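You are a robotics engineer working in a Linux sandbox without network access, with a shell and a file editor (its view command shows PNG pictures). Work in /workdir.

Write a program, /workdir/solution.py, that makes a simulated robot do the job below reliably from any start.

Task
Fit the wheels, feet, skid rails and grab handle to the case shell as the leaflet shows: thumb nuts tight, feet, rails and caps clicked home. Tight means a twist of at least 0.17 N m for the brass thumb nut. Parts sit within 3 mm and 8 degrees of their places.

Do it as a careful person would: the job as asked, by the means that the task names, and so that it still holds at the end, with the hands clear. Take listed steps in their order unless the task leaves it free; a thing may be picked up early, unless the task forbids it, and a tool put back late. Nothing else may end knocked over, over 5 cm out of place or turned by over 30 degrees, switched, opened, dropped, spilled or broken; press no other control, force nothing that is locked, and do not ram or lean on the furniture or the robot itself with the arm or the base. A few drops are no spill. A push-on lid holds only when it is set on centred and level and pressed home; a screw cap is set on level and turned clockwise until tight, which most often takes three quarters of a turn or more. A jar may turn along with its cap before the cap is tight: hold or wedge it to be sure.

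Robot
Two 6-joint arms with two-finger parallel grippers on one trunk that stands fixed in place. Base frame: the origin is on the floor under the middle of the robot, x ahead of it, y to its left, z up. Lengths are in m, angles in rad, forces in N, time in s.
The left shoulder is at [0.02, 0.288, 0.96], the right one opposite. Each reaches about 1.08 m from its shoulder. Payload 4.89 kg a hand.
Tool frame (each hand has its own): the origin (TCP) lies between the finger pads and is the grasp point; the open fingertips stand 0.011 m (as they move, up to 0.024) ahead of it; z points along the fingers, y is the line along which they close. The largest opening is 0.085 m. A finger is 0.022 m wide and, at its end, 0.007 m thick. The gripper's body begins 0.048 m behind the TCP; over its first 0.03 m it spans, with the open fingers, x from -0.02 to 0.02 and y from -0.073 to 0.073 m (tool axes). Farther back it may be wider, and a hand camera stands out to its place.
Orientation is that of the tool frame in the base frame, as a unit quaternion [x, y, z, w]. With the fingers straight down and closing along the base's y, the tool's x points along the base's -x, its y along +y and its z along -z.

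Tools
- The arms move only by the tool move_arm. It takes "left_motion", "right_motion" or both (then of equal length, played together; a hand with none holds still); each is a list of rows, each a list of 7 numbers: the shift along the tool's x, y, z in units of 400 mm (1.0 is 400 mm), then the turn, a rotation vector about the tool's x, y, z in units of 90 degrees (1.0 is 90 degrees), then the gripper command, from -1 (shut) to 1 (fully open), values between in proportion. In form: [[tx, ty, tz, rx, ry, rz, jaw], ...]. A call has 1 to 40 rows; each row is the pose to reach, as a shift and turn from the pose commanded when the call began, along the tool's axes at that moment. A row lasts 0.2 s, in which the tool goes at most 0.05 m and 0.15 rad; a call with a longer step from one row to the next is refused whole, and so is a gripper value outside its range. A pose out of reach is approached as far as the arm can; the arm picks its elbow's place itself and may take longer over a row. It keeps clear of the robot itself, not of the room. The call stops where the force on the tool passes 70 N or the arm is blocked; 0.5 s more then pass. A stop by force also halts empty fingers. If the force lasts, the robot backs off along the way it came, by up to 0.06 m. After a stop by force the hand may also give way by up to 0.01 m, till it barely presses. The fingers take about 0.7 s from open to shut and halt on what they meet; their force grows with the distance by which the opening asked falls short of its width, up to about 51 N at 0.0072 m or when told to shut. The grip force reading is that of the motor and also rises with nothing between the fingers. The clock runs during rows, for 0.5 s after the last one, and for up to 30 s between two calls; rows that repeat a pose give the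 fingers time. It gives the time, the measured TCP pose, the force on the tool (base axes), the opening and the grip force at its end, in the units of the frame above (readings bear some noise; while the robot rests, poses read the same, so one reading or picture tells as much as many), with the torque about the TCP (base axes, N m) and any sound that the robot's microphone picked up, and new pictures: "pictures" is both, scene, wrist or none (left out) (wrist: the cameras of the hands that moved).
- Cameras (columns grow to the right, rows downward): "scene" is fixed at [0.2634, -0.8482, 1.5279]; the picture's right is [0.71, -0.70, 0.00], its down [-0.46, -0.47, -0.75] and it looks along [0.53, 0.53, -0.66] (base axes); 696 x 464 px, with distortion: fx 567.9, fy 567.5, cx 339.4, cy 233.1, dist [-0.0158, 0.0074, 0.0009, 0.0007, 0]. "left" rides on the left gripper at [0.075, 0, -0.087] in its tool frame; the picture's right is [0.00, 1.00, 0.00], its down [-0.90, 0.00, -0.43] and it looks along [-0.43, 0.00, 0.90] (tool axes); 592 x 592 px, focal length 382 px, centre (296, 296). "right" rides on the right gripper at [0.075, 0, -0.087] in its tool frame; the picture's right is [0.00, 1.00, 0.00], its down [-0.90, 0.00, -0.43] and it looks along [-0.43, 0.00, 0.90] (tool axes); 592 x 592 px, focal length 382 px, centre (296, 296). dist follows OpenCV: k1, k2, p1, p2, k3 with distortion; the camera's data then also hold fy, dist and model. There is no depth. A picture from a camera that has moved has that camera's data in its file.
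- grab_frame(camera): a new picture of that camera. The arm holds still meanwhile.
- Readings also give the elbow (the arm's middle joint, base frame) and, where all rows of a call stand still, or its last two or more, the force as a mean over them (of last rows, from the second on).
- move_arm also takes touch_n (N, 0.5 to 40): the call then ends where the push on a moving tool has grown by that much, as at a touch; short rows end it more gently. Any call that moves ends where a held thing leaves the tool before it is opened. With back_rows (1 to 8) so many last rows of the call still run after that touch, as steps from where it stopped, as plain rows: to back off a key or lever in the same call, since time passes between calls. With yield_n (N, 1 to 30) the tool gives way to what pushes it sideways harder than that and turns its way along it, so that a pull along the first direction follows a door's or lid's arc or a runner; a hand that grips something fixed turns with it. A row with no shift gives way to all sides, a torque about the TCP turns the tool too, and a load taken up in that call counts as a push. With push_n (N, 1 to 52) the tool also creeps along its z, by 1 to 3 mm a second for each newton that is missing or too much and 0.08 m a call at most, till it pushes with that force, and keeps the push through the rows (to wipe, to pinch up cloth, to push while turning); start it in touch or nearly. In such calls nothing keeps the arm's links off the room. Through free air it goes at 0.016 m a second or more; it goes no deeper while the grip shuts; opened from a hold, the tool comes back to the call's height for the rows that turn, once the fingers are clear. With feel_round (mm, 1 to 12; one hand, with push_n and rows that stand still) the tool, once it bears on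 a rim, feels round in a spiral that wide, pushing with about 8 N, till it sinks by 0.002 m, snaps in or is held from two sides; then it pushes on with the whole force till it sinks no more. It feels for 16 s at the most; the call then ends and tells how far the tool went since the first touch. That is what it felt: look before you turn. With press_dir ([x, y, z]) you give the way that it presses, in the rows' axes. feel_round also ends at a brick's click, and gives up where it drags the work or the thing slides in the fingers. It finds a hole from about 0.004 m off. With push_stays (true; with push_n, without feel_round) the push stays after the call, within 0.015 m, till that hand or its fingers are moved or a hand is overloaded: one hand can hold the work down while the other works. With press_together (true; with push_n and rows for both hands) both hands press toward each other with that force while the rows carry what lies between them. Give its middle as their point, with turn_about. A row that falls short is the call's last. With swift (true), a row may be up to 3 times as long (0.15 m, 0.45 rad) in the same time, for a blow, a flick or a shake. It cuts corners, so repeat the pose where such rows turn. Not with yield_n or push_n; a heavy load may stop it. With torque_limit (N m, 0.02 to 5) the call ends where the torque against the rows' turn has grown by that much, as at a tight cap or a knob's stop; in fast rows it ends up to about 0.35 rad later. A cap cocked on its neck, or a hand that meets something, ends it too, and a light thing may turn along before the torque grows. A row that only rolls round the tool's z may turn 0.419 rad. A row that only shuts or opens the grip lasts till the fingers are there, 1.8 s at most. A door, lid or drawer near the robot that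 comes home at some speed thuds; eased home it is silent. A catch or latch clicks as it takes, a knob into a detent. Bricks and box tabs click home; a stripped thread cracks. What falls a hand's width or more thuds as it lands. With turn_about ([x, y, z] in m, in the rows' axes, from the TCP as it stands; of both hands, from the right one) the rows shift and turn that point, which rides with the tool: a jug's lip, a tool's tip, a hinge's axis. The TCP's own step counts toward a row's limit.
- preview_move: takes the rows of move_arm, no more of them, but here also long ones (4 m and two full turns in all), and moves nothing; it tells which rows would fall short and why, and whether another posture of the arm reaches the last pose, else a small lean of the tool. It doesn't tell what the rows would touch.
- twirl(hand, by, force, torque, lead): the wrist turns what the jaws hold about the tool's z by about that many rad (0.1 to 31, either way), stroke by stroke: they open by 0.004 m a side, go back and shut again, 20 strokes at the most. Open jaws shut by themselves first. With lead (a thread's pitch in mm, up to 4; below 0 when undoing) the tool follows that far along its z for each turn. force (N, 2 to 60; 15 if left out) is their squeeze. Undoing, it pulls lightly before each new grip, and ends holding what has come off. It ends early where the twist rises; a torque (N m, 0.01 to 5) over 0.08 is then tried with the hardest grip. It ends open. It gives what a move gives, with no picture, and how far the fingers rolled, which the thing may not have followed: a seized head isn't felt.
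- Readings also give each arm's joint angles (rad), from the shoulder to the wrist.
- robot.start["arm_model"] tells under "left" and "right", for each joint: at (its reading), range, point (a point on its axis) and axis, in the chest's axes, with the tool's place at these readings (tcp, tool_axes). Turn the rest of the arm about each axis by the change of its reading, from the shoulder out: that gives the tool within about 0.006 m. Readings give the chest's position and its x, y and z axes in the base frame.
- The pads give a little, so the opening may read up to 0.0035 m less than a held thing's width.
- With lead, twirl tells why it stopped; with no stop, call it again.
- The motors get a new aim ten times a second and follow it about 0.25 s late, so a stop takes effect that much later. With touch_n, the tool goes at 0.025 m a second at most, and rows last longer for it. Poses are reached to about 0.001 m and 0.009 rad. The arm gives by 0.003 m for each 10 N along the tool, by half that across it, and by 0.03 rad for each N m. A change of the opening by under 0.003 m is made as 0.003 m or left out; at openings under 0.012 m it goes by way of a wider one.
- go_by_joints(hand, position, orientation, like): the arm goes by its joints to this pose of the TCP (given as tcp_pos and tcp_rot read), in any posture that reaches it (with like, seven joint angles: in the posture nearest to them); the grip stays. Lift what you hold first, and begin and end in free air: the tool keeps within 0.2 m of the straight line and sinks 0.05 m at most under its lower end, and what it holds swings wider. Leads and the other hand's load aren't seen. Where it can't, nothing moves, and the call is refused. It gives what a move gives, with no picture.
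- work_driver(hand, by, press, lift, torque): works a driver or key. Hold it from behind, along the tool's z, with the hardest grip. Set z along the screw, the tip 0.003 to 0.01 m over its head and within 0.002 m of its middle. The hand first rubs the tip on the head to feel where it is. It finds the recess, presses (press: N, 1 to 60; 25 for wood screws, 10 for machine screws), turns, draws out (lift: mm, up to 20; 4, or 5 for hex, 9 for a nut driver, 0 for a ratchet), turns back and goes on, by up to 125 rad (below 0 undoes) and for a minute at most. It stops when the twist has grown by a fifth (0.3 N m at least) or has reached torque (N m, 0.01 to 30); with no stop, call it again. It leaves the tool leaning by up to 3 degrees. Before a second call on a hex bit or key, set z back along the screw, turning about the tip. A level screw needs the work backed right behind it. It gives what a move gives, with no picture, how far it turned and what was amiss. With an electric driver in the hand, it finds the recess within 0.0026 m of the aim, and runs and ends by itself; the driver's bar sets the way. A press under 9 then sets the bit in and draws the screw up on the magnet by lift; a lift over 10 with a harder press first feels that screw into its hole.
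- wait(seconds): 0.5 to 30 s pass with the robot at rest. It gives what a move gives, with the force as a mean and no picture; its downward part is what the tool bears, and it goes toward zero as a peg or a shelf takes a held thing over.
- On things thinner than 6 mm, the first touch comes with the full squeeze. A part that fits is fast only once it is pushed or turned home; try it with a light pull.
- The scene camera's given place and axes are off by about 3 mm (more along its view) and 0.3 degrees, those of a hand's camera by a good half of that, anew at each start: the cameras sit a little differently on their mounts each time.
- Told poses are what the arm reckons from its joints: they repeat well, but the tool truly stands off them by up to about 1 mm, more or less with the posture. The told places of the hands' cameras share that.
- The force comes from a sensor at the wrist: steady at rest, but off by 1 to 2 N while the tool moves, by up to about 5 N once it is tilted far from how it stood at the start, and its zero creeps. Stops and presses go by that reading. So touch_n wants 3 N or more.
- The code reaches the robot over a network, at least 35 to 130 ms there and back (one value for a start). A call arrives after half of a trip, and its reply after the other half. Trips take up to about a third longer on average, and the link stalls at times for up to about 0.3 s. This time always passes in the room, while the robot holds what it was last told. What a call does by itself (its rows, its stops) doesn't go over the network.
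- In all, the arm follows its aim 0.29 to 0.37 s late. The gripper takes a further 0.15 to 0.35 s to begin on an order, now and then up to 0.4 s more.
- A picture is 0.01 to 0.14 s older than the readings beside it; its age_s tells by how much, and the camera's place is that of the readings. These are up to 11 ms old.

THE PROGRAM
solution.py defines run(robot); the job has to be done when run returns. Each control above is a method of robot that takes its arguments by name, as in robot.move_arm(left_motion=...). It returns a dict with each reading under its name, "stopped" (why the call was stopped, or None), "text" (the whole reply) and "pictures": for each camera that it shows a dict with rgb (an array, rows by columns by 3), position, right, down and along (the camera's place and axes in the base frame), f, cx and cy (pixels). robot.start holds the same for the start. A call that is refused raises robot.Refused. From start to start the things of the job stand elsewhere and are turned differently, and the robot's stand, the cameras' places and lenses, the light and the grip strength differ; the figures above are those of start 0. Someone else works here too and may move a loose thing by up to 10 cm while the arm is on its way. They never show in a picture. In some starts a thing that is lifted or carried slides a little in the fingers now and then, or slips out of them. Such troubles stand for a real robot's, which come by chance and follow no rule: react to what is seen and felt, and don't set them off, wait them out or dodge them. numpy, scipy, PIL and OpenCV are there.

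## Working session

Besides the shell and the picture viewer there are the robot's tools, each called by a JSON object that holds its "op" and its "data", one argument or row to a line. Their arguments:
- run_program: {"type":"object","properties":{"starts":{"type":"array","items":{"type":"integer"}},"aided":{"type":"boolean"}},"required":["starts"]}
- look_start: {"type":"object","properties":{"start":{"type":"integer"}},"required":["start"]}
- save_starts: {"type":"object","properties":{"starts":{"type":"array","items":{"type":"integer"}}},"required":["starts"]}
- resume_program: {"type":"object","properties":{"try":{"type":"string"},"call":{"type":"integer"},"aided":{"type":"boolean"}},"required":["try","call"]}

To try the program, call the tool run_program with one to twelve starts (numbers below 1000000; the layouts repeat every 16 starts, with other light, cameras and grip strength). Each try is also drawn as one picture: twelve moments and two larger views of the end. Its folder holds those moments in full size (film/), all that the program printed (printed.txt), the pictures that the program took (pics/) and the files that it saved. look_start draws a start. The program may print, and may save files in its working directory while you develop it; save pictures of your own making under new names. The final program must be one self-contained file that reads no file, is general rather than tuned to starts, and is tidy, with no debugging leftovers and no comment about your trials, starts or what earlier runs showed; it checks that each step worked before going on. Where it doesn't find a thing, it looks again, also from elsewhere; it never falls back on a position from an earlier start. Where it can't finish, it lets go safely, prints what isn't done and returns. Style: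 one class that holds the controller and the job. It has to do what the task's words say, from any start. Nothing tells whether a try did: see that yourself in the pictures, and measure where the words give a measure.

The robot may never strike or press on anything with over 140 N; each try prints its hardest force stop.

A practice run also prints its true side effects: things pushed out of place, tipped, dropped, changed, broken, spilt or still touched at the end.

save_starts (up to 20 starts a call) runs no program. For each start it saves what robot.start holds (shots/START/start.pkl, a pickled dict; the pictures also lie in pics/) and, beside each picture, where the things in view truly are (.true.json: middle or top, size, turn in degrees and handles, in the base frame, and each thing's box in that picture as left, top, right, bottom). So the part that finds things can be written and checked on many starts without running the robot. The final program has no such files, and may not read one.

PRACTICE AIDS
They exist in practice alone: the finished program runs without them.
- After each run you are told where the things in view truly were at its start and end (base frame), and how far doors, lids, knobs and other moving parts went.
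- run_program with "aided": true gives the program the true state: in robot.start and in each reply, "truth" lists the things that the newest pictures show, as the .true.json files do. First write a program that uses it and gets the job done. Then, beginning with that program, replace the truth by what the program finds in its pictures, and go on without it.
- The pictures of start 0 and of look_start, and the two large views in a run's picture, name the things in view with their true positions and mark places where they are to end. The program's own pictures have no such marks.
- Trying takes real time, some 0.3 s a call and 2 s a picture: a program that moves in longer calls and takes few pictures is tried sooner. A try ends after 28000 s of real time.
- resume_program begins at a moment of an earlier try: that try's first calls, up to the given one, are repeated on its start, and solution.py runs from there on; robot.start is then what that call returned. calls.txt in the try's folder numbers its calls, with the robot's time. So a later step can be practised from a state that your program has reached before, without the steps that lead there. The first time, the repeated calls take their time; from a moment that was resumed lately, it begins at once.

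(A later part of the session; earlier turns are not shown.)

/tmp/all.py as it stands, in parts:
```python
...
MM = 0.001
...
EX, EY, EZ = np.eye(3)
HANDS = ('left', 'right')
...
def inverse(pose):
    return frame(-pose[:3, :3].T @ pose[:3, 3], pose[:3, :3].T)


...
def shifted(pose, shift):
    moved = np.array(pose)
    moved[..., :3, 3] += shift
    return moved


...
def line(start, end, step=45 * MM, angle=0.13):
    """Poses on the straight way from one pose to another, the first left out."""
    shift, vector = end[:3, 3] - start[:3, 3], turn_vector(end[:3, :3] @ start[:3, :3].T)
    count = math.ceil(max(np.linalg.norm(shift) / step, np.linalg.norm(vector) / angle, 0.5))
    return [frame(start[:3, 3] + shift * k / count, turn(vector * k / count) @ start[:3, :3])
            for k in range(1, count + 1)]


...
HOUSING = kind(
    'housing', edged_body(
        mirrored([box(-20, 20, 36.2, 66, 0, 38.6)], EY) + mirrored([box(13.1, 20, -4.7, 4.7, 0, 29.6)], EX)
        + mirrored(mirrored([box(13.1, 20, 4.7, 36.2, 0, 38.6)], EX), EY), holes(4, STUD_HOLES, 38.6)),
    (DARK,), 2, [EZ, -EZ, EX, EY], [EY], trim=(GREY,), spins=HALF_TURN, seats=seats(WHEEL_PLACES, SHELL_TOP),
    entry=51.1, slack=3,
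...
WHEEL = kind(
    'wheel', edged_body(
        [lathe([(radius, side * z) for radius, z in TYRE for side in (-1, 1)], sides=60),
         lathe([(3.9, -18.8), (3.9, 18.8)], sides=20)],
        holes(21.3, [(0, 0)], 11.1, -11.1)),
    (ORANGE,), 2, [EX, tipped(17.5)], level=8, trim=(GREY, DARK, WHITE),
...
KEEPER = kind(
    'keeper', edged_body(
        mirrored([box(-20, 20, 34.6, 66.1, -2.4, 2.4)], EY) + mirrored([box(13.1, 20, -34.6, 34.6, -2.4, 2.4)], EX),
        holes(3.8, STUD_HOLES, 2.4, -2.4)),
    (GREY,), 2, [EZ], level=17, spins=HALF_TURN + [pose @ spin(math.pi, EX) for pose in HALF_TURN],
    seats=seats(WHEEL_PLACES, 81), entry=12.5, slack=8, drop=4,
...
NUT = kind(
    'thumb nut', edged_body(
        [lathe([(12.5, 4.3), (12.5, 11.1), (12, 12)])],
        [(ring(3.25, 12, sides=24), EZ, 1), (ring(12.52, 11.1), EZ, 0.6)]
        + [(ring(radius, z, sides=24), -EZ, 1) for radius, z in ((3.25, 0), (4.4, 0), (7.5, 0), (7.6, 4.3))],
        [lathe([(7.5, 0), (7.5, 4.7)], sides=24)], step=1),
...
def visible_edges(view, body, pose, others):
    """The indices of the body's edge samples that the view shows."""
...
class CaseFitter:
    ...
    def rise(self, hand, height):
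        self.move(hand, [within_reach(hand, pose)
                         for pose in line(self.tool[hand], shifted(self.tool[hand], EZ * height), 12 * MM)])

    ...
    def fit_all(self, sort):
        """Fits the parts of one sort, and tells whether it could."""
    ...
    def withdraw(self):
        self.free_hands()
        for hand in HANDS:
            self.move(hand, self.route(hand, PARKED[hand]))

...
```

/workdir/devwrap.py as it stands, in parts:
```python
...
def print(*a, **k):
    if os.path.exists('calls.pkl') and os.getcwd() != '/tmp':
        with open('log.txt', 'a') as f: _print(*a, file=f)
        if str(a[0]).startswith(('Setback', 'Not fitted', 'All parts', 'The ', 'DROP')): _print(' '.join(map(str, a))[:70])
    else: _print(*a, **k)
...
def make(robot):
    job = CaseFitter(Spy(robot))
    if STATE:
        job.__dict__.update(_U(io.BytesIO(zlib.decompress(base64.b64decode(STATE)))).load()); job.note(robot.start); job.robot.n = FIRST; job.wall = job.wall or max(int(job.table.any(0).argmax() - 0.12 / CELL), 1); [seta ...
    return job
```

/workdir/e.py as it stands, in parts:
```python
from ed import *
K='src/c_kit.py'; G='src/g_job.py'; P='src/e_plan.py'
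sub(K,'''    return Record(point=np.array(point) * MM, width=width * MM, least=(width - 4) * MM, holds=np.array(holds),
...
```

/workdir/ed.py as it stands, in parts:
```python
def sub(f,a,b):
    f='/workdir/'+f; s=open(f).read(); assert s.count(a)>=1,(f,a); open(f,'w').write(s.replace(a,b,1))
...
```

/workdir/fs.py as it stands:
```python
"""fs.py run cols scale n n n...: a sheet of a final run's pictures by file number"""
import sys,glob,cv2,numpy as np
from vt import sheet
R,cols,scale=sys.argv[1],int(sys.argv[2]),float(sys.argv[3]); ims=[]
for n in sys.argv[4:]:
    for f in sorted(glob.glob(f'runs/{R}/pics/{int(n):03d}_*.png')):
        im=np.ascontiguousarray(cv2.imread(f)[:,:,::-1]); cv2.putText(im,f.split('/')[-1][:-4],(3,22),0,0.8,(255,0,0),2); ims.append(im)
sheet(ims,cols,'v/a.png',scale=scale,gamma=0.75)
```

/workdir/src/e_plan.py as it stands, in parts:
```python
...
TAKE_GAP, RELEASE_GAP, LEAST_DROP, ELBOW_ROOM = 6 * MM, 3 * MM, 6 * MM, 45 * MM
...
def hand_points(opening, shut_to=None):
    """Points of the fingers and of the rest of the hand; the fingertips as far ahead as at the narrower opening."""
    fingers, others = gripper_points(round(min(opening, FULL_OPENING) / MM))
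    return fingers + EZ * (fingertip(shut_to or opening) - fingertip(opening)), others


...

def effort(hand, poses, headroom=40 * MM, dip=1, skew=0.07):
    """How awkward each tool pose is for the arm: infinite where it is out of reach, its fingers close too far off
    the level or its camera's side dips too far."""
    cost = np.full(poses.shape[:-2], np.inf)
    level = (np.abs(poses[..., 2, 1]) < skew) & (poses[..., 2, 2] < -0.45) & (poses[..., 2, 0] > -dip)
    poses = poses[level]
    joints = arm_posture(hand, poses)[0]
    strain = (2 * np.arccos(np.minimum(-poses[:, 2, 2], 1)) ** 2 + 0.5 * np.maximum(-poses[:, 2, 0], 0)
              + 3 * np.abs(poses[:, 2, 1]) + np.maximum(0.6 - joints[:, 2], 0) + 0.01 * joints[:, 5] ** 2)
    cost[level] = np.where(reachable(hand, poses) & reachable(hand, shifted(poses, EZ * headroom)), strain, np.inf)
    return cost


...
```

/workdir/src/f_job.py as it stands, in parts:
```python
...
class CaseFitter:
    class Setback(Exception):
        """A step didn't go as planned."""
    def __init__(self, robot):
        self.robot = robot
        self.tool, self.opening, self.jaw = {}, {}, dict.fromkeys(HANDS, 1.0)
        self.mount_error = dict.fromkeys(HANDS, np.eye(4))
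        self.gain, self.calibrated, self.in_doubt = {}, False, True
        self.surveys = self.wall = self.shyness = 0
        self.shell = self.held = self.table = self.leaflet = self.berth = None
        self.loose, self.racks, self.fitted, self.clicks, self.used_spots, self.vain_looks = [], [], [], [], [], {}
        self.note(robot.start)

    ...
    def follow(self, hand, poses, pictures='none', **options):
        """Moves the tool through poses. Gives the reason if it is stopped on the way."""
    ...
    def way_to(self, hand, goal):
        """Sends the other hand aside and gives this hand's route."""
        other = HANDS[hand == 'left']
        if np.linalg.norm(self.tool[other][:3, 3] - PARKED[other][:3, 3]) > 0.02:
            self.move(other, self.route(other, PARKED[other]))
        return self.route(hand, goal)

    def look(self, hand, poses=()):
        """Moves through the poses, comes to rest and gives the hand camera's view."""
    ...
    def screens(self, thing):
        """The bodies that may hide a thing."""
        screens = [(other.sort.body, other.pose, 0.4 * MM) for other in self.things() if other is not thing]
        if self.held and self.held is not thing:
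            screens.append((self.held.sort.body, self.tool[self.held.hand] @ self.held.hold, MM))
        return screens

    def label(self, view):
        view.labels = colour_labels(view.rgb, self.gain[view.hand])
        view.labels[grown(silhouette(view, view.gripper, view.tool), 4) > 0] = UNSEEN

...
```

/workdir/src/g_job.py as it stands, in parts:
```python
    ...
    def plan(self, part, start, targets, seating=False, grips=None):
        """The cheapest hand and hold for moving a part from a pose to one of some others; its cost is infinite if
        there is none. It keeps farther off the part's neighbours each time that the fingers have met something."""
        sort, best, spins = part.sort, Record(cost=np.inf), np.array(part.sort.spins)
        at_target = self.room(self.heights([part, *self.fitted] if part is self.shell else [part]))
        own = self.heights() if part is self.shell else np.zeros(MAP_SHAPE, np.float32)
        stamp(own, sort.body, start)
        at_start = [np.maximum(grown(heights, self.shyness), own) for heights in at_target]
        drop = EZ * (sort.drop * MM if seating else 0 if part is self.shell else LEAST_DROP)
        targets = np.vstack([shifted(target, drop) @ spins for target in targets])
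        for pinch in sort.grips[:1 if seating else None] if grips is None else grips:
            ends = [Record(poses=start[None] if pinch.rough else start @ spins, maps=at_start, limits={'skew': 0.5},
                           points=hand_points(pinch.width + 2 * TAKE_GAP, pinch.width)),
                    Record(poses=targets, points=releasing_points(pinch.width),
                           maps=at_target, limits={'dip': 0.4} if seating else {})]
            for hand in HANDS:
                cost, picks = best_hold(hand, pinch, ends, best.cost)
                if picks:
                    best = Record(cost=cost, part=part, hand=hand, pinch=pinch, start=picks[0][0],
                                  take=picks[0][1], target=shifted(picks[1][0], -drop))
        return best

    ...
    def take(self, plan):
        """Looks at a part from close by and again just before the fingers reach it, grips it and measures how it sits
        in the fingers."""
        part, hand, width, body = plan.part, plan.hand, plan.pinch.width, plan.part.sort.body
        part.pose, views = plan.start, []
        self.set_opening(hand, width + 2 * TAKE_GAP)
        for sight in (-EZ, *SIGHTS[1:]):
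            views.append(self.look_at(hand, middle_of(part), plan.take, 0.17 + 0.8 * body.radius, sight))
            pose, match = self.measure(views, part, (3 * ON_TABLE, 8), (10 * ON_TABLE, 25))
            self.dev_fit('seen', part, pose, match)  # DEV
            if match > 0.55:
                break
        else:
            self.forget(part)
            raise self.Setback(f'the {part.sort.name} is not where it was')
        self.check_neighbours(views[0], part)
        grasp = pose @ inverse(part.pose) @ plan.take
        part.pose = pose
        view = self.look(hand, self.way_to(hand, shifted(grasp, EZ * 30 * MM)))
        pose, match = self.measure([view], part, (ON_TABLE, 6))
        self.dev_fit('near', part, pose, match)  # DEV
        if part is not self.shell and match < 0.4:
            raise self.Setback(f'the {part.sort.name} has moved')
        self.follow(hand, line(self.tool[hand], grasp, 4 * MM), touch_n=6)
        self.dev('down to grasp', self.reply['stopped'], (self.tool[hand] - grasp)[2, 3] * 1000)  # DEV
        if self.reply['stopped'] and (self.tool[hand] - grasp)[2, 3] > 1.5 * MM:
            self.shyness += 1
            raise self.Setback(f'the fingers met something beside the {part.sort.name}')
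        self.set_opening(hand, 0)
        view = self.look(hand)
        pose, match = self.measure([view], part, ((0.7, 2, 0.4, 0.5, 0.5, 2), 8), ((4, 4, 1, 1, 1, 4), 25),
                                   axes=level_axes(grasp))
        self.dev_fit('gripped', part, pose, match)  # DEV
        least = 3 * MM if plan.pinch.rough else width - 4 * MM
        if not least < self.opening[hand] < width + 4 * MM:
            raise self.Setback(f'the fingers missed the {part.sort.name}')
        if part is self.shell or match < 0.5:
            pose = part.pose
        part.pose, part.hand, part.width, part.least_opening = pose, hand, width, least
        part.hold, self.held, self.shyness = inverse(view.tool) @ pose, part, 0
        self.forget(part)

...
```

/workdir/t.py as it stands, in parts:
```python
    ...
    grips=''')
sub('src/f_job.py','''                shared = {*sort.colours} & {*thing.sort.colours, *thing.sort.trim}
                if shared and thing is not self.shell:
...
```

View /workdir/v/a.png

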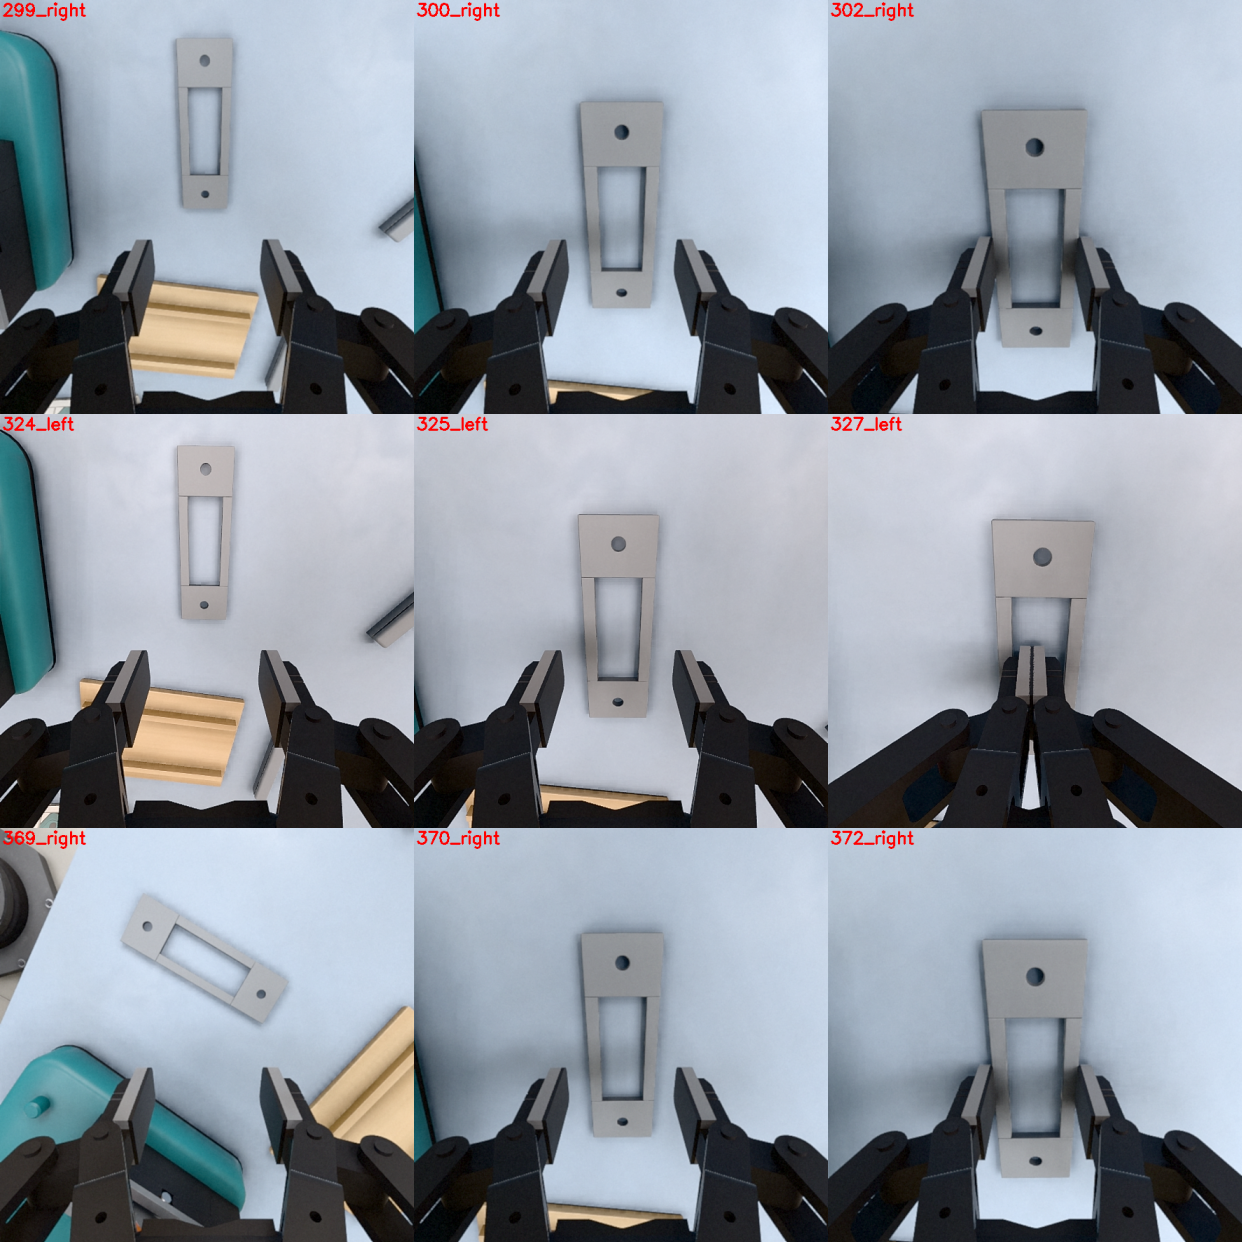

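```bash
cd /workdir; python - <<'E'
from ed import *
sub('src/e_plan.py','''def effort(hand, poses, headroom=40 * MM, dip=1, skew=0.07):
    """How awkward each tool pose is for the arm: infinite where it is out of reach, its fingers close too far off
    the level or its camera's side dips too far."""''','''def effort(hand, poses, headroom=40 * MM, dip=1, skew=0.07, vain=()):
    """How awkward each tool pose is for the arm: more where it is like one that was tried in vain, and infinite where
    it is out of reach, its fingers close too far off the level or its camera's side dips too far."""''')
sub('src/e_plan.py','''np.maximum(0.6 - joints[:, 2], 0) + 0.01 * joints[:, 5] ** 2)
''','''np.maximum(0.6 - joints[:, 2], 0) + 0.01 * joints[:, 5] ** 2
              + sum(0.3 * (np.linalg.norm((poses - other) * (1, 1, 1, 15), axis=(1, 2)) < 0.5) for other in vain))
''')
sub('src/f_job.py','''        self.surveys = self.wall = self.shyness = 0
''','''        self.surveys = self.wall = self.shyness = self.misses = 0
''')
sub('src/f_job.py','''        self.loose, self.racks, self.fitted, self.clicks, self.used_spots, self.vain_looks = [], [], [], [], [], {}
''','''        self.loose, self.racks, self.fitted, self.clicks = [], [], [], []
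        self.used_spots, self.vain_grasps, self.vain_looks = [], [], {}
''')
sub('src/f_job.py','''    def label(self, view):
''','''    def screened(self, view, thing):
        """Whether other things hide most of what the view would show of a thing."""
        body = thing.sort.body
        shown, whole = (len(visible_edges(view, body, thing.pose, screens)) for screens in (self.screens(thing), []))
        return shown <= whole / 2

    def label(self, view):
''')
sub('src/g_job.py','''            ends = [Record(poses=start[None] if pinch.rough else start @ spins, maps=at_start, limits={'skew': 0.5},
                           points=hand_points(pinch.width + 2 * TAKE_GAP, pinch.width)),
''','''            ends = [Record(poses=start[None] if pinch.rough else start @ spins, maps=at_start,
                           points=hand_points(pinch.width + 2 * TAKE_GAP, pinch.width),
                           limits={'skew': 0.5, 'vain': self.vain_grasps}),
''')
sub('src/g_job.py','''        """Looks at a part from close by and again just before the fingers reach it, grips it and measures how it sits
        in the fingers."""''','''        """Looks at a part from close by and again just before the fingers reach it, grips it, lower each time that they
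        have missed it, and measures how it sits in the fingers."""''')
sub('src/g_job.py','''        part.pose = pose
        view = self.look(hand, self.way_to(hand, shifted(grasp, EZ * 30 * MM)))
''','''        part.pose = pose
        self.vain_grasps.append(grasp)
        view = self.look(hand, self.way_to(hand, shifted(grasp, EZ * 30 * MM)))
''')
sub('src/g_job.py','''        if part is not self.shell and match < 0.4:
            raise self.Setback(f'the {part.sort.name} has moved')
        self.follow(hand, line(self.tool[hand], grasp, 4 * MM), touch_n=6)
''','''        if part is not self.shell and match < 0.4 and not self.screened(view, part):
            raise self.Setback(f'the {part.sort.name} has moved')
        self.follow(hand, line(self.tool[hand], shifted(grasp, -EZ * min(self.misses, 3) * MM), 4 * MM), touch_n=6)
''')
sub('src/g_job.py','''        if not least < self.opening[hand] < width + 4 * MM:
            raise''','''        if not least < self.opening[hand] < width + 4 * MM:
            self.misses += self.opening[hand] <= least
            raise''')
sub('src/g_job.py','''        if part is self.shell or match < 0.5:
            pose = part.pose''','''        if part is self.shell or match < 0.5 or self.screened(view, part):
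            pose = part.pose''')
sub('src/g_job.py','''        part.hold, self.held, self.shyness = inverse(view.tool) @ pose, part, 0
''','''        part.hold, self.held = inverse(view.tool) @ pose, part
        self.shyness, self.misses, self.vain_grasps = 0, 0, []
''')
E
cat build.py devwrap.py x9.py; cat lg.sh; grep -n "" runs/050_start116/calls.txt | sed -n '300,345p' | tr '\n' ';'
```

```text
"""build.py final | build.py [exp.py] [state file]"""
import sys,glob,base64,re
src=''.join(open(f).read() for f in sorted(glob.glob('src/*.py')))
a=sys.argv[1:]
if a==['final']:
    out=''.join(l for l in src.splitlines(True) if not l.rstrip().endswith('# DEV'))
else:
    exp=[x for x in a if x.endswith('.py')]; st=[x for x in a if x.endswith('.z')]
    out=src+open('devwrap.py').read()
    out+='STATE=%r\nFIRST=%d\n'%((base64.b64encode(open(st[0],'rb').read()).decode(),int(re.search(r'_(\d+)\.z',st[0])[1])) if st else ('',0))
    out+=open(exp[0]).read() if exp else 'def run(robot):\n    job = make(robot); t = _time.process_time(); job.work(); print("cpu", _time.process_time() - t)\n'
open('solution.py','w').write(out); compile(out,'s','exec'); print(len(out.splitlines()),'lines')


# ======================================================================== DEV
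import os, pickle, io, base64, zlib, time as _time, traceback
np.set_printoptions(precision=2, suppress=True, linewidth=170)
_SORTS = {s.name: s for s in (SHELL, KEEPER_RACK, WHEEL_RACK, *STEPS)}
_REFS = {'S' + n: s for n, s in _SORTS.items()}
_REFS.update({f'G{n}{k}': g for n, s in _SORTS.items() for k, g in enumerate(getattr(s, 'grips', []))})
_IDS = {id(v): k for k, v in _REFS.items()}
class _P(pickle.Pickler):
    def persistent_id(self, o): return _IDS.get(id(o))
class _U(pickle.Unpickler):
    def persistent_load(self, n): return _REFS[n]
_print = print
def print(*a, **k):
    if os.path.exists('calls.pkl') and os.getcwd() != '/tmp':
        with open('log.txt', 'a') as f: _print(*a, file=f)
        if str(a[0]).startswith(('Setback', 'Not fitted', 'All parts', 'The ', 'DROP')): _print(' '.join(map(str, a))[:70])
    else: _print(*a, **k)
class Spy:
    def __init__(s, robot):
        s._r = robot; s.start = robot.start; s.Refused = robot.Refused; s.n = 0; s.t = 0; s.truth = None
        s.f = open('calls.pkl', 'wb'); s._save('start', {}, robot.start)
    def _save(s, name, kw, r):
        r = dict(r); r['pictures'] = {h: {k: v for k, v in p.items() if k != 'rgb'} for h, p in (r.get('pictures') or {}).items()}
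        pickle.dump((s.n, name, kw, r), s.f); s.f.flush()
    def __getattr__(s, name):
        f = getattr(s._r, name)
        def call(**kw):
            r = f(**kw); s.n += 1; s._save(name, kw, r); s.t = r.get('time', s.t)
            extra = [l for l in r['text'].split('\n') if not l.startswith(('left_', 'right_', 'time', 'chest', 'truth')) and l.strip()]
            extra = [l[:260] for l in extra if 'picture' not in l[:40] and 'joints allow' not in l and 'changed by as much' not in l]
            if extra: print(f'  [{s.n}] {name}:', ' | '.join(extra))
            return r
        return call
def _dev(self, *a): print(f'[{self.robot.n} {self.robot.t:.0f}s]', *[round(float(x), 3) if isinstance(x, (float, np.floating)) else (x.split(' (')[0] + ' TOUCH' if isinstance(x, str) and 'changed by as much' in x else x) for x in a], flush=True)
def _dev_things(self):
    for th in self.things():
        print(f"    {th.sort.name:12s} {getattr(th, 'match', 0):.2f} up {th.pose[2,2]:5.2f}", (apply(th.pose, th.sort.body.middle) * 1000).round(1), round(math.degrees(math.atan2(th.pose[1, 0], th.pose[0, 0])), 1))
def _dev_fit(self, tag, thing, pose, match):
    d = (apply(pose, thing.sort.body.middle) - apply(thing.pose, thing.sort.body.middle)) * 1000
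    if not hasattr(self, 'last_fit') or self.last_fit[2] is not pose: self.dev(tag, thing.sort.name, 'not in view'); return
    views, body, _, screens, e, c = self.last_fit
    self.dev(tag, thing.sort.name, f'e{e:.2f} c{c:.2f}', d, np.degrees(turn_vector(pose[:3, :3] @ thing.pose[:3, :3].T)), f'open {self.opening[views[0].hand]*1000:.1f}' if tag in ('gripped', 'in hand') else '')
    with open('fits.pkl', 'ab') as f:
        pickle.dump((self.robot.n, tag, thing.sort.name, views[0].hand, project(views[0], apply(pose, body.points[visible_edges(views[0], body, pose, screens)])).astype(np.float32), pose, thing.pose, views[0].pose), f)
def _dev_save(self, tag=''):
    b = io.BytesIO(); _P(b).dump({k: v for k, v in self.__dict__.items() if k not in ('robot', 'reply', 'last_fit', 'last_guesses', 'candidates', 'views', 'view', 'survey', 'free_hands', 'free_seats', 'undone', 'patience', 'insert', 'bring_on', 'over')})
    open(f'state_{self.robot.n}.z', 'wb').write(zlib.compress(b.getvalue())); self.dev('=====', tag)
CaseFitter.dev, CaseFitter.dev_things, CaseFitter.dev_fit, CaseFitter.dev_save = _dev, _dev_things, _dev_fit, _dev_save
def make(robot):
    job = CaseFitter(Spy(robot))
    if STATE:
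        job.__dict__.update(_U(io.BytesIO(zlib.decompress(base64.b64decode(STATE)))).load()); job.note(robot.start); job.robot.n = FIRST; job.wall = job.wall or max(int(job.table.any(0).argmax() - 0.12 / CELL), 1); [setattr(p, 'fast', True) for p in job.fitted if not hasattr(p, 'fast')]; job.clicks = job.clicks if isinstance(job.clicks, list) else [apply(p.seat, np.array(p.sort.clicks[0]) * MM) for p in job.fitted if p.sort.clicks]; job.in_doubt = False
    return job
PATIENCE = 8
def run(robot):
    J = make(robot)
    sort = next(s for s in STEPS if J.undone(s))
    print('The step is done:', J.fit_all(sort))
    if sort is CAP: J.work()
    else: J.withdraw()
#!/bin/bash
# lg.sh run width: the notable lines of a run
grep -v "6dof\|shell shell\|^    \|   press\|stroke\|twist\| off \|in hand\|seen \|gripped\|fitted .* e0\|torque grew\|shell fits\|=====\|mount\|duel\|identified\|missing \[\]\|move_arm" runs/$1/log.txt | sed 's/np.float64//g; s/; the commanded pose is now the measured one//; s/stopped in row/row/' | cut -c1-${2:-170}
300:300 1034.1 s move_arm;301:301 1036.0 s move_arm;302:302 1040.6 s move_arm;303:303 1043.0 s move_arm;304:304 1047.7 s move_arm;305:305 1050.8 s move_arm;306:306 1067.9 s move_arm;307:307 1070.6 s move_arm;308:308 1073.2 s move_arm;309:309 1075.5 s move_arm;310:310 1077.5 s move_arm;311:311 1081.9 s move_arm;312:312 1085.2 s move_arm;313:313 1087.5 s move_arm;314:314 1090.7 s move_arm;315:315 1091.9 s move_arm;316:316 1093.3 s move_arm;317:317 1094.2 s move_arm;318:318 1095.4 s move_arm;319:319 1101.9 s move_arm;320:320 1103.0 s move_arm;321:321 1106.5 s move_arm;322:322 1107.4 s move_arm;323:323 1110.9 s move_arm;324:324 1114.8 s move_arm;325:325 1115.7 s move_arm;326:326 1119.2 s move_arm;327:327 1123.0 s move_arm;328:328 1123.9 s move_arm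;329:329 1127.4 s move_arm;330:330 1131.1 s move_arm;331:331 1132.0 s move_arm;332:332 1135.5 s move_arm;333:333 1139.4 s move_arm;334:334 1140.2 s move_arm;335:335 1143.8 s move_arm;336:336 1147.7 s move_arm;337:337 1148.6 s move_arm;338:338 1153.0 s move_arm;339:339 1156.8 s move_arm;340:340 1157.7 s move_arm;341:341 1161.5 s move_arm;342:342 1165.4 s move_arm;343:343 1166.3 s move_arm;344:344 1174.2 s move_arm;345:345 1178.1 s move_arm;
```

```bash
cd /workdir; ls runs/050_start116/pics | grep png | tr '\n' ' ' | sed 's/.png//g;s/_right/r/g;s/_left/l/g' | cut -c1-1500; echo; sed -n 100,124p src/c_kit.py; wc -l runs/050_start116/calls.txt; head -3 runs/050_start116/calls.txt
```

```text
000l 000r 000_scene 002r 004r 005r 007r 008r 010r 013l 014l 016l 017l 019l 021l 024l 027l 029l 037l 040r 042r 044r 046r 052r 055r 056r 061l 062l 065l 070l 071l 073l 075l 076l 079l 086l 090r 092r 094r 095r 098r 104r 105r 109r 110r 111r 113r 114r 115r 117l 119l 120l 121l 124r 125r 126r 127r 129r 131r 132r 134r 141r 143l 145l 147l 148l 150l 157l 158l 159l 161l 162l 164l 171l 173r 174r 177r 178r 180r 228r 229r 230r 232r 237r 239r 240r 241r 242r 243r 245l 246l 248l 249l 251r 252r 253r 256r 257r 259r 260r 262r 309r 310r 311r 313r 320r 321r 322r 324r 325r 326r 328l 329l 330l 331l 333r 335r 336r 338r 339r 341r 344r 350r 351r 352r 354r 355r 358r 361r 363r 415r 416r 417r 419r 420r 424r 425r 426r 427r 428r 430r 432l 433l 434l 435l 437r 438r 439r 443r 444r 446r 447r 448r 449r 450r 451r 453l 454l 455l 456l 460r 461r 463r 464r 465r 466r 467r 468r 470l 471l 472l 473l 476r 477r 480r 481r 482r 483r 484r 485r 487l 488l 489l 490l 493r 494r 496r 497r 499r 500r 501r 502r 504l 506l 507l 508l 511r 512r 514r 515r 516r 517r 518r 519r 522l 523l 524l 525l 528r 529r 531r 532r 533r 534r 535r 536r 538l 539l 540l 541l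 545r 546r 548r 549r 550r 551r 552r 553r 555l 556l 557l 558l 561r 562r 565r 566r 567r 568r 569r 570r 572l 573l 574l 575l 578r 579r 581r 582r 583r 584r 585r 586r 589l 590l 591l 592l 595r 596r 598r 599r 600r 601r 602r 603r 605l 606l 607l 608l 611r 613r 615r 616r 617r 618r 619r 620r 622l 623l 624l 625l 628r 629r 631r 632r 633r 634r 635r 636r 638l 640l 641l 642l 645r 646r 648r 649r 650r 651r 652r 

    return [shifted(spin(yaw * DEGREE) @ resting, (*spot, 0))
            for yaw in (range(0, 360, 45) if turns_matter(sort, resting) else [0])]


def kind(name, body, colours, count, ups, stages=(), level=0, trim=(), drop=0, clicks=(), **facts):
    """One sort of thing. It rests with one of its ups upward, and comes with the first, so many mm above the table.
    A fallen one is righted by way of the stages, the nearest to its first way first. It is seated with the first of
    its grips."""
    return Record(name=name, body=body, colours=colours, trim=trim, count=count, drop=drop, clicks=clicks,
                  rests=[rest(body, up) for up in ups], stages=[rest(body, up) for up in (ups[0], *stages)],
                  comes=shifted(rest(body, ups[0]), EZ * level * MM), **facts)


SHELL = kind(
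    'shell', edged_body(
        [rounded(170, 102, 21.5, 0, 40, 6.5)] + pegs(STUDS, 3.1, 91.1, 81),
        [(rectangle(-35.3, 35.3, 24.9, 55.4, 40), EZ, 1)]
        + [(ring(radius - 1.25, top, x, y, 20), EZ, 1) for places, radius, top in PEGS for x, y in places],
        pegs(STUDS, 2.9, 83) + [peg for sizes in PEGS for peg in pegs(*sizes)], step=2.5),
    (TEAL,), 1, [EZ], trim=(WHITE, DARK, GREY, ORANGE, BRASS, RED), spins=[spin(0)],
    grips=[grip((x, y, 62), EX, 40, (10, 4)) for x, y in WHEEL_PLACES])
KEEPER_RACK = Record(
    name='keeper rack', colours=(WOOD,), trim=(),
    body=solid_body([box(-86, 86, -71, 71, 0, 5)] + mirrored([box(-81, 81, 37, 47, 5, 17)], EY)))
WHEEL_RACK = Record(
684 runs/050_start116/calls.txt
1 4.1 s move_arm
2 8.2 s move_arm
3 13.0 s move_arm
```

```bash
cd /workdir; python fs.py 050_start116 4 0.5 415 419 420 424 425 426 437 443; tail -3 runs/050_start116/calls.txt; sed -n 415,426p runs/050_start116/calls.txt; ls runs/050_start116/film; grep -n "STUDS\b.*=\|WHEEL_PLACES =\|^def seats" -A3 src/c_kit.py | head -30
```

```text
682 2582.0 s move_arm
683 2583.7 s move_arm
684 2589.9 s move_arm
415 1435.8 s move_arm
416 1439.2 s move_arm
417 1444.0 s move_arm
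418 1449.0 s move_arm
419 1452.8 s move_arm
420 1457.3 s move_arm
421 1464.0 s move_arm
422 1469.3 s move_arm
423 1472.4 s move_arm
424 1475.3 s move_arm
425 1478.2 s move_arm
426 1482.2 s move_arm
00_0s.png
01_83s.png
02_130s.png
03_243s.png
04_409s.png
05_626s.png
06_871s.png
07_1197s.png
08_1475s.png
09_1822s.png
10_2131s.png
11_2590s.png
8:STUDS = [(x, y) for x in (-135.5, 135.5) for y in (-24.2, 80)]
9-STUD_HOLES = [(0, -52.1), (0, 52.1)]
10:WHEEL_PLACES = [(x, 27.9) for x in (-135.5, 135.5)]
11-FOOT_PEGS = [(x, -76) for x in (-135.5, 135.5)]
12-HANDLE_PEGS = [(x, -68.1) for x in (-54.2, 54.2)]
13-RAIL_PEGS = [(x, y) for x in (-72.5, 72.5) for y in (-12, 68)]
--
29:def seats(places, height, axes=None):
30-    return [frame(np.array([x, y, height]) * MM, axes) for x, y in places]
31-
32-
--
118:        pegs(STUDS, 2.9, 83) + [peg for sizes in PEGS for peg in pegs(*sizes)], step=2.5),
119-    (TEAL,), 1, [EZ], trim=(WHITE, DARK, GREY, ORANGE, BRASS, RED), spins=[spin(0)],
120-    grips=[grip((x, y, 62), EX, 40, (10, 4)) for x, y in WHEEL_PLACES])
121-KEEPER_RACK = Record(
--
159:    seats=seats(STUDS, 83.6), entry=7.5, slack=9,
160-    grips=[grip((0, 0, 8), EY, 24, (6, 4, 2), angles=[0]), grip((0, 0, 8), EY, 24, (5, 3, 1.5), CORNERS)])
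161-FOOT = kind(
162-    'foot', edged_body([lathe([(14.9, 0), (14.9, 12), (12.4, 58.3), (12.4, 63.2), (9.55, 66)])],
```

View /workdir/v/a.png

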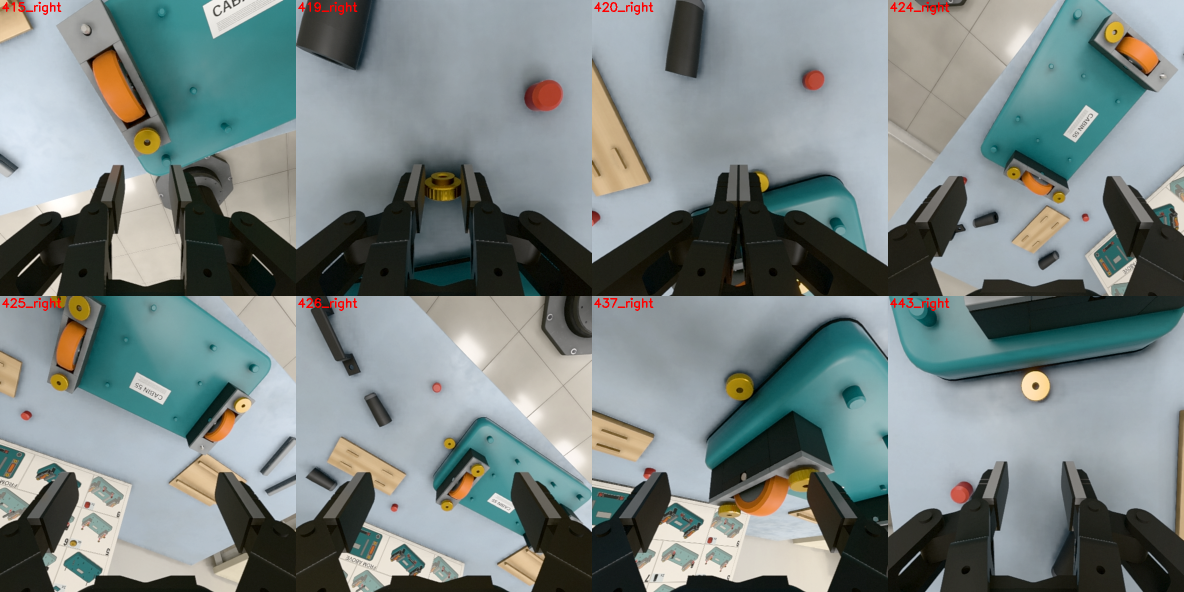

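```bash
cd /workdir; cat > xc.py <<'E'
PATIENCE = 6
def run(robot):
    J = make(robot)
    first = CaseFitter.find_shell
    def seeded(self, views):
        fresh = self.shell is None
        first(self, views)
        if fresh:
            for sort in (HOUSING, WHEEL, KEEPER, NUT):
                for seat in sort.seats:
                    self.fitted.append(Record(sort=sort, seat=seat, pose=self.shell.pose @ seat, fast=True, hand='right', width=sort.grips[0].width))
            nuts = [p for p in self.fitted if p.sort is NUT]
            gone = max(nuts, key=lambda p: p.pose[0, 3] + p.pose[1, 3])
            self.fitted = [p for p in self.fitted if p is not gone]
            self.berth = self.shell.pose
    CaseFitter.find_shell = seeded
    for hand in HANDS:
        J.rise(hand, max(1.05 - J.tool[hand][2, 3], 0.002))
    print('The step is done:', J.fit_all(NUT))
    J.withdraw()
E
python build.py xc.py
```

```text
2143 lines
```

{"op": "resume_program", "data": {
  "try": "050_start116",
  "call": 425
}}

```text
start 116: the program ran to its end; ended at 1709 s after 75 calls; force stops 0; side effects: none; picture: runs/051_start116/film.png
truly, at the start (base frame, m): teal case shell middle [0.85, -0.046, 0.785], turned -84.0 degrees; black wheel housing middle [0.674, -0.049, 0.759], turned 0.0 degrees; orange case wheel middle [0.943, -0.309, 0.78], turned -174.0 degrees; grey axle keeper middle [0.91, 0.285, 0.759], turned -90.0 degrees; black wheel housing middle [1.002, 0.37, 0.759], turned 86.0 degrees; orange case wheel middle [0.952, -0.398, 0.78], turned -174.0 degrees; grey axle keeper middle [0.91, 0.195, 0.759], turned -90.0 degrees; black grab handle middle [0.743, -0.544, 0.757], turned 58.0 degrees; black case foot middle [0.834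, -0.479, 0.754], turned -115.0 degrees; grey skid rail middle [0.739, 0.312, 0.748], turned -69.0 degrees; red handle cap middle [1.002, -0.233, 0.747], turned -98.0 degrees; black case foot middle [1.04, -0.416, 0.754], turned 85.0 degrees; grey skid rail middle [0.776, 0.421, 0.748], turned -98.0 degrees; red handle cap middle [0.691, -0.353, 0.747], turned -83.0 degrees; brass thumb nut middle [0.703, -0.149, 0.746], turned -174.0 degrees; brass thumb nut middle [0.75, -0.406, 0.746], turned 106.0 degrees
truly, at the end (base frame, m): teal case shell middle [0.744, -0.066, 0.785], turned -81.0 degrees; black wheel housing middle [0.751, 0.071, 0.799], turned 98.0 degrees; orange case wheel middle [0.793, -0.196, 0.814], turned -171.0 degrees; grey axle keeper middle [0.75, 0.071, 0.821], turned -81.0 degrees; black wheel housing middle [0.792, -0.196, 0.799], turned 99.0 degrees; orange case wheel middle [0.752, 0.071, 0.814], turned -172.0 degrees; grey axle keeper middle [0.792, -0.195, 0.821], turned -81.0 degrees; black grab handle middle [0.743, -0.544, 0.757], turned 58.0 degrees; black case foot middle [0.803, -0.415, 0.754], turned 159.0 degrees; grey skid rail middle [0.739, 0.312, 0.748], turned -69.0 degrees; red handle cap middle [1.002, -0.233, 0.747], turned -98.0 degrees; black case foot middle [1.04, -0.416, 0.754], turned 85.0 degrees; grey skid rail middle [0.776, 0.421, 0.748], turned -98.0 degrees; red handle cap middle [0.691, -0.353, 0.747], turned -83.0 degrees; brass thumb nut middle [0.802, 0.079, 0.83], turned -71.0 degrees; brass thumb nut middle [0.7, 0.063, 0.83], turned -53.0 degrees
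The step is done: True
```

```bash
cd /workdir; python build.py final; grep -v "   twist\|stroke\|^    " runs/051_start116/log.txt | cut -c1-200 | head -70; awk 'length>120' solution.py; python lint.py | grep -v "undefined top"; grep -c "DEV\|self.dev" solution.py; diff final_049.py solution.py
```

```text
2032 lines
[13 1527s] mount [-0.39 -0.86  1.36 -1.54  0.32  0.05  1.05  1.14  2.97  0.53 -1.52  0.27] per view [0.11 0.11 0.12 0.24 0.4  0.2 ]
[13 1527s] missing []
[13 1527s] ===== survey
[13 1527s] plan thumb nut right 0.711 lean 0.0
[16 1552s] seen thumb nut e0.75 c0.99 [ 0.01  0.01 -0.  ] [ 0.   -0.   -0.03] 
[17 1555s] near thumb nut e0.75 c0.99 [0. 0. 0.] [0. 0. 0.] 
[18 1557s] down to grasp None 0.143
[19 1559s] gripped thumb nut e0.75 c0.99 [0. 0. 0.] [0. 0. 0.] open 24.4
[23 1572s] in hand thumb nut e0.90 c0.97 [ 0.9 -0.8 -0.1] [ 0.29  0.09 -0.04] open 24.4
[23 1572s] shell shell e0.73 c0.97 [-0.16 -0.84 -0.  ] [-0.    0.    0.32] 
[25 1576s] in hand thumb nut e0.92 c1.00 [-0.14  0.07  0.05] [ 0.03 -0.02 -0.  ] open 24.4
[25 1576s] shell shell e0.76 c0.98 [-0.17  0.23 -0.  ] [0. 0. 0.] 
[27 1578s] off [0.87 0.16 9.76]
[28 1580s] down thumb nut stopped in row 4 TOUCH [ 0.34 -0.05  6.25]
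[29 1586s] thread True -4.2 None [-0.55  0.57 -0.79]
  [60] move_arm: stopped in row 13 (right hand): the torque grew by the amount asked; the commanded pose is now the measured one
[70 1695s] shell shell e0.81 c0.98 [-1.05 -0.5  -0.  ] [-0.    0.    0.03] 
[70 1695s] fitted thumb nut e0.78 c1.00 [ 0.88 -0.1  -0.59] [-0.27  0.67  0.  ] 
[70 1695s] ===== thumb nut
The step is done: True
unused top ['run']
unused methods ['__init__']
unread attrs ['level', 'doubted']
unknown self attrs set()
unused local colour_match {'row'}
unused local likely_poses {'score'}
0
866,868c866,868
< def effort(hand, poses, headroom=40 * MM, dip=1, skew=0.07):
<     """How awkward each tool pose is for the arm: infinite where it is out of reach, its fingers close too far off
<     the level or its camera's side dips too far."""
---
> def effort(hand, poses, headroom=40 * MM, dip=1, skew=0.07, vain=()):
>     """How awkward each tool pose is for the arm: more where it is like one that was tried in vain, and infinite where
>     it is out of reach, its fingers close too far off the level or its camera's side dips too far."""
874c874,875
<               + 3 * np.abs(poses[:, 2, 1]) + np.maximum(0.6 - joints[:, 2], 0) + 0.01 * joints[:, 5] ** 2)
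---
>               + 3 * np.abs(poses[:, 2, 1]) + np.maximum(0.6 - joints[:, 2], 0) + 0.01 * joints[:, 5] ** 2
>               + sum(0.3 * (np.linalg.norm((poses - other) * (1, 1, 1, 15), axis=(1, 2)) < 0.5) for other in vain))
1009c1010
<         self.surveys = self.wall = self.shyness = 0
---
>         self.surveys = self.wall = self.shyness = self.misses = 0
1011c1012,1013
<         self.loose, self.racks, self.fitted, self.clicks, self.used_spots, self.vain_looks = [], [], [], [], [], {}
---
>         self.loose, self.racks, self.fitted, self.clicks = [], [], [], []
>         self.used_spots, self.vain_grasps, self.vain_looks = [], [], {}
1155a1158,1163
>     def screened(self, view, thing):
>         """Whether other things hide most of what the view would show of a thing."""
>         body = thing.sort.body
>         shown, whole = (len(visible_edges(view, body, thing.pose, screens)) for screens in (self.screens(thing), []))
>         return shown <= whole / 2
> 
1429,1430c1437,1439
<             ends = [Record(poses=start[None] if pinch.rough else start @ spins, maps=at_start, limits={'skew': 0.5},
<                            points=hand_points(pinch.width + 2 * TAKE_GAP, pinch.width)),
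---
>             ends = [Record(poses=start[None] if pinch.rough else start @ spins, maps=at_start,
>                            points=hand_points(pinch.width + 2 * TAKE_GAP, pinch.width),
>                            limits={'skew': 0.5, 'vain': self.vain_grasps}),
1465,1466c1474,1475
<         """Looks at a part from close by and again just before the fingers reach it, grips it and measures how it sits
<         in the fingers."""
---
>         """Looks at a part from close by and again just before the fingers reach it, grips it, lower each time that they
>         have missed it, and measures how it sits in the fingers."""
1480a1490
>         self.vain_grasps.append(grasp)
1483c1493
<         if part is not self.shell and match < 0.4:
---
>         if part is not self.shell and match < 0.4 and not self.screened(view, part):
1485c1495
<         self.follow(hand, line(self.tool[hand], grasp, 4 * MM), touch_n=6)
---
>         self.follow(hand, line(self.tool[hand], shifted(grasp, -EZ * min(self.misses, 3) * MM), 4 * MM), touch_n=6)
1494a1505
>             self.misses += self.opening[hand] <= least
1496c1507
<         if part is self.shell or match < 0.5:
---
>         if part is self.shell or match < 0.5 or self.screened(view, part):
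1499c1510,1511
<         part.hold, self.held, self.shyness = inverse(view.tool) @ pose, part, 0
---
>         part.hold, self.held = inverse(view.tool) @ pose, part
>         self.shyness, self.misses, self.vain_grasps = 0, 0, []
```

```bash
cd /workdir; cp solution.py final_052.py
```

```text
(no output)
```

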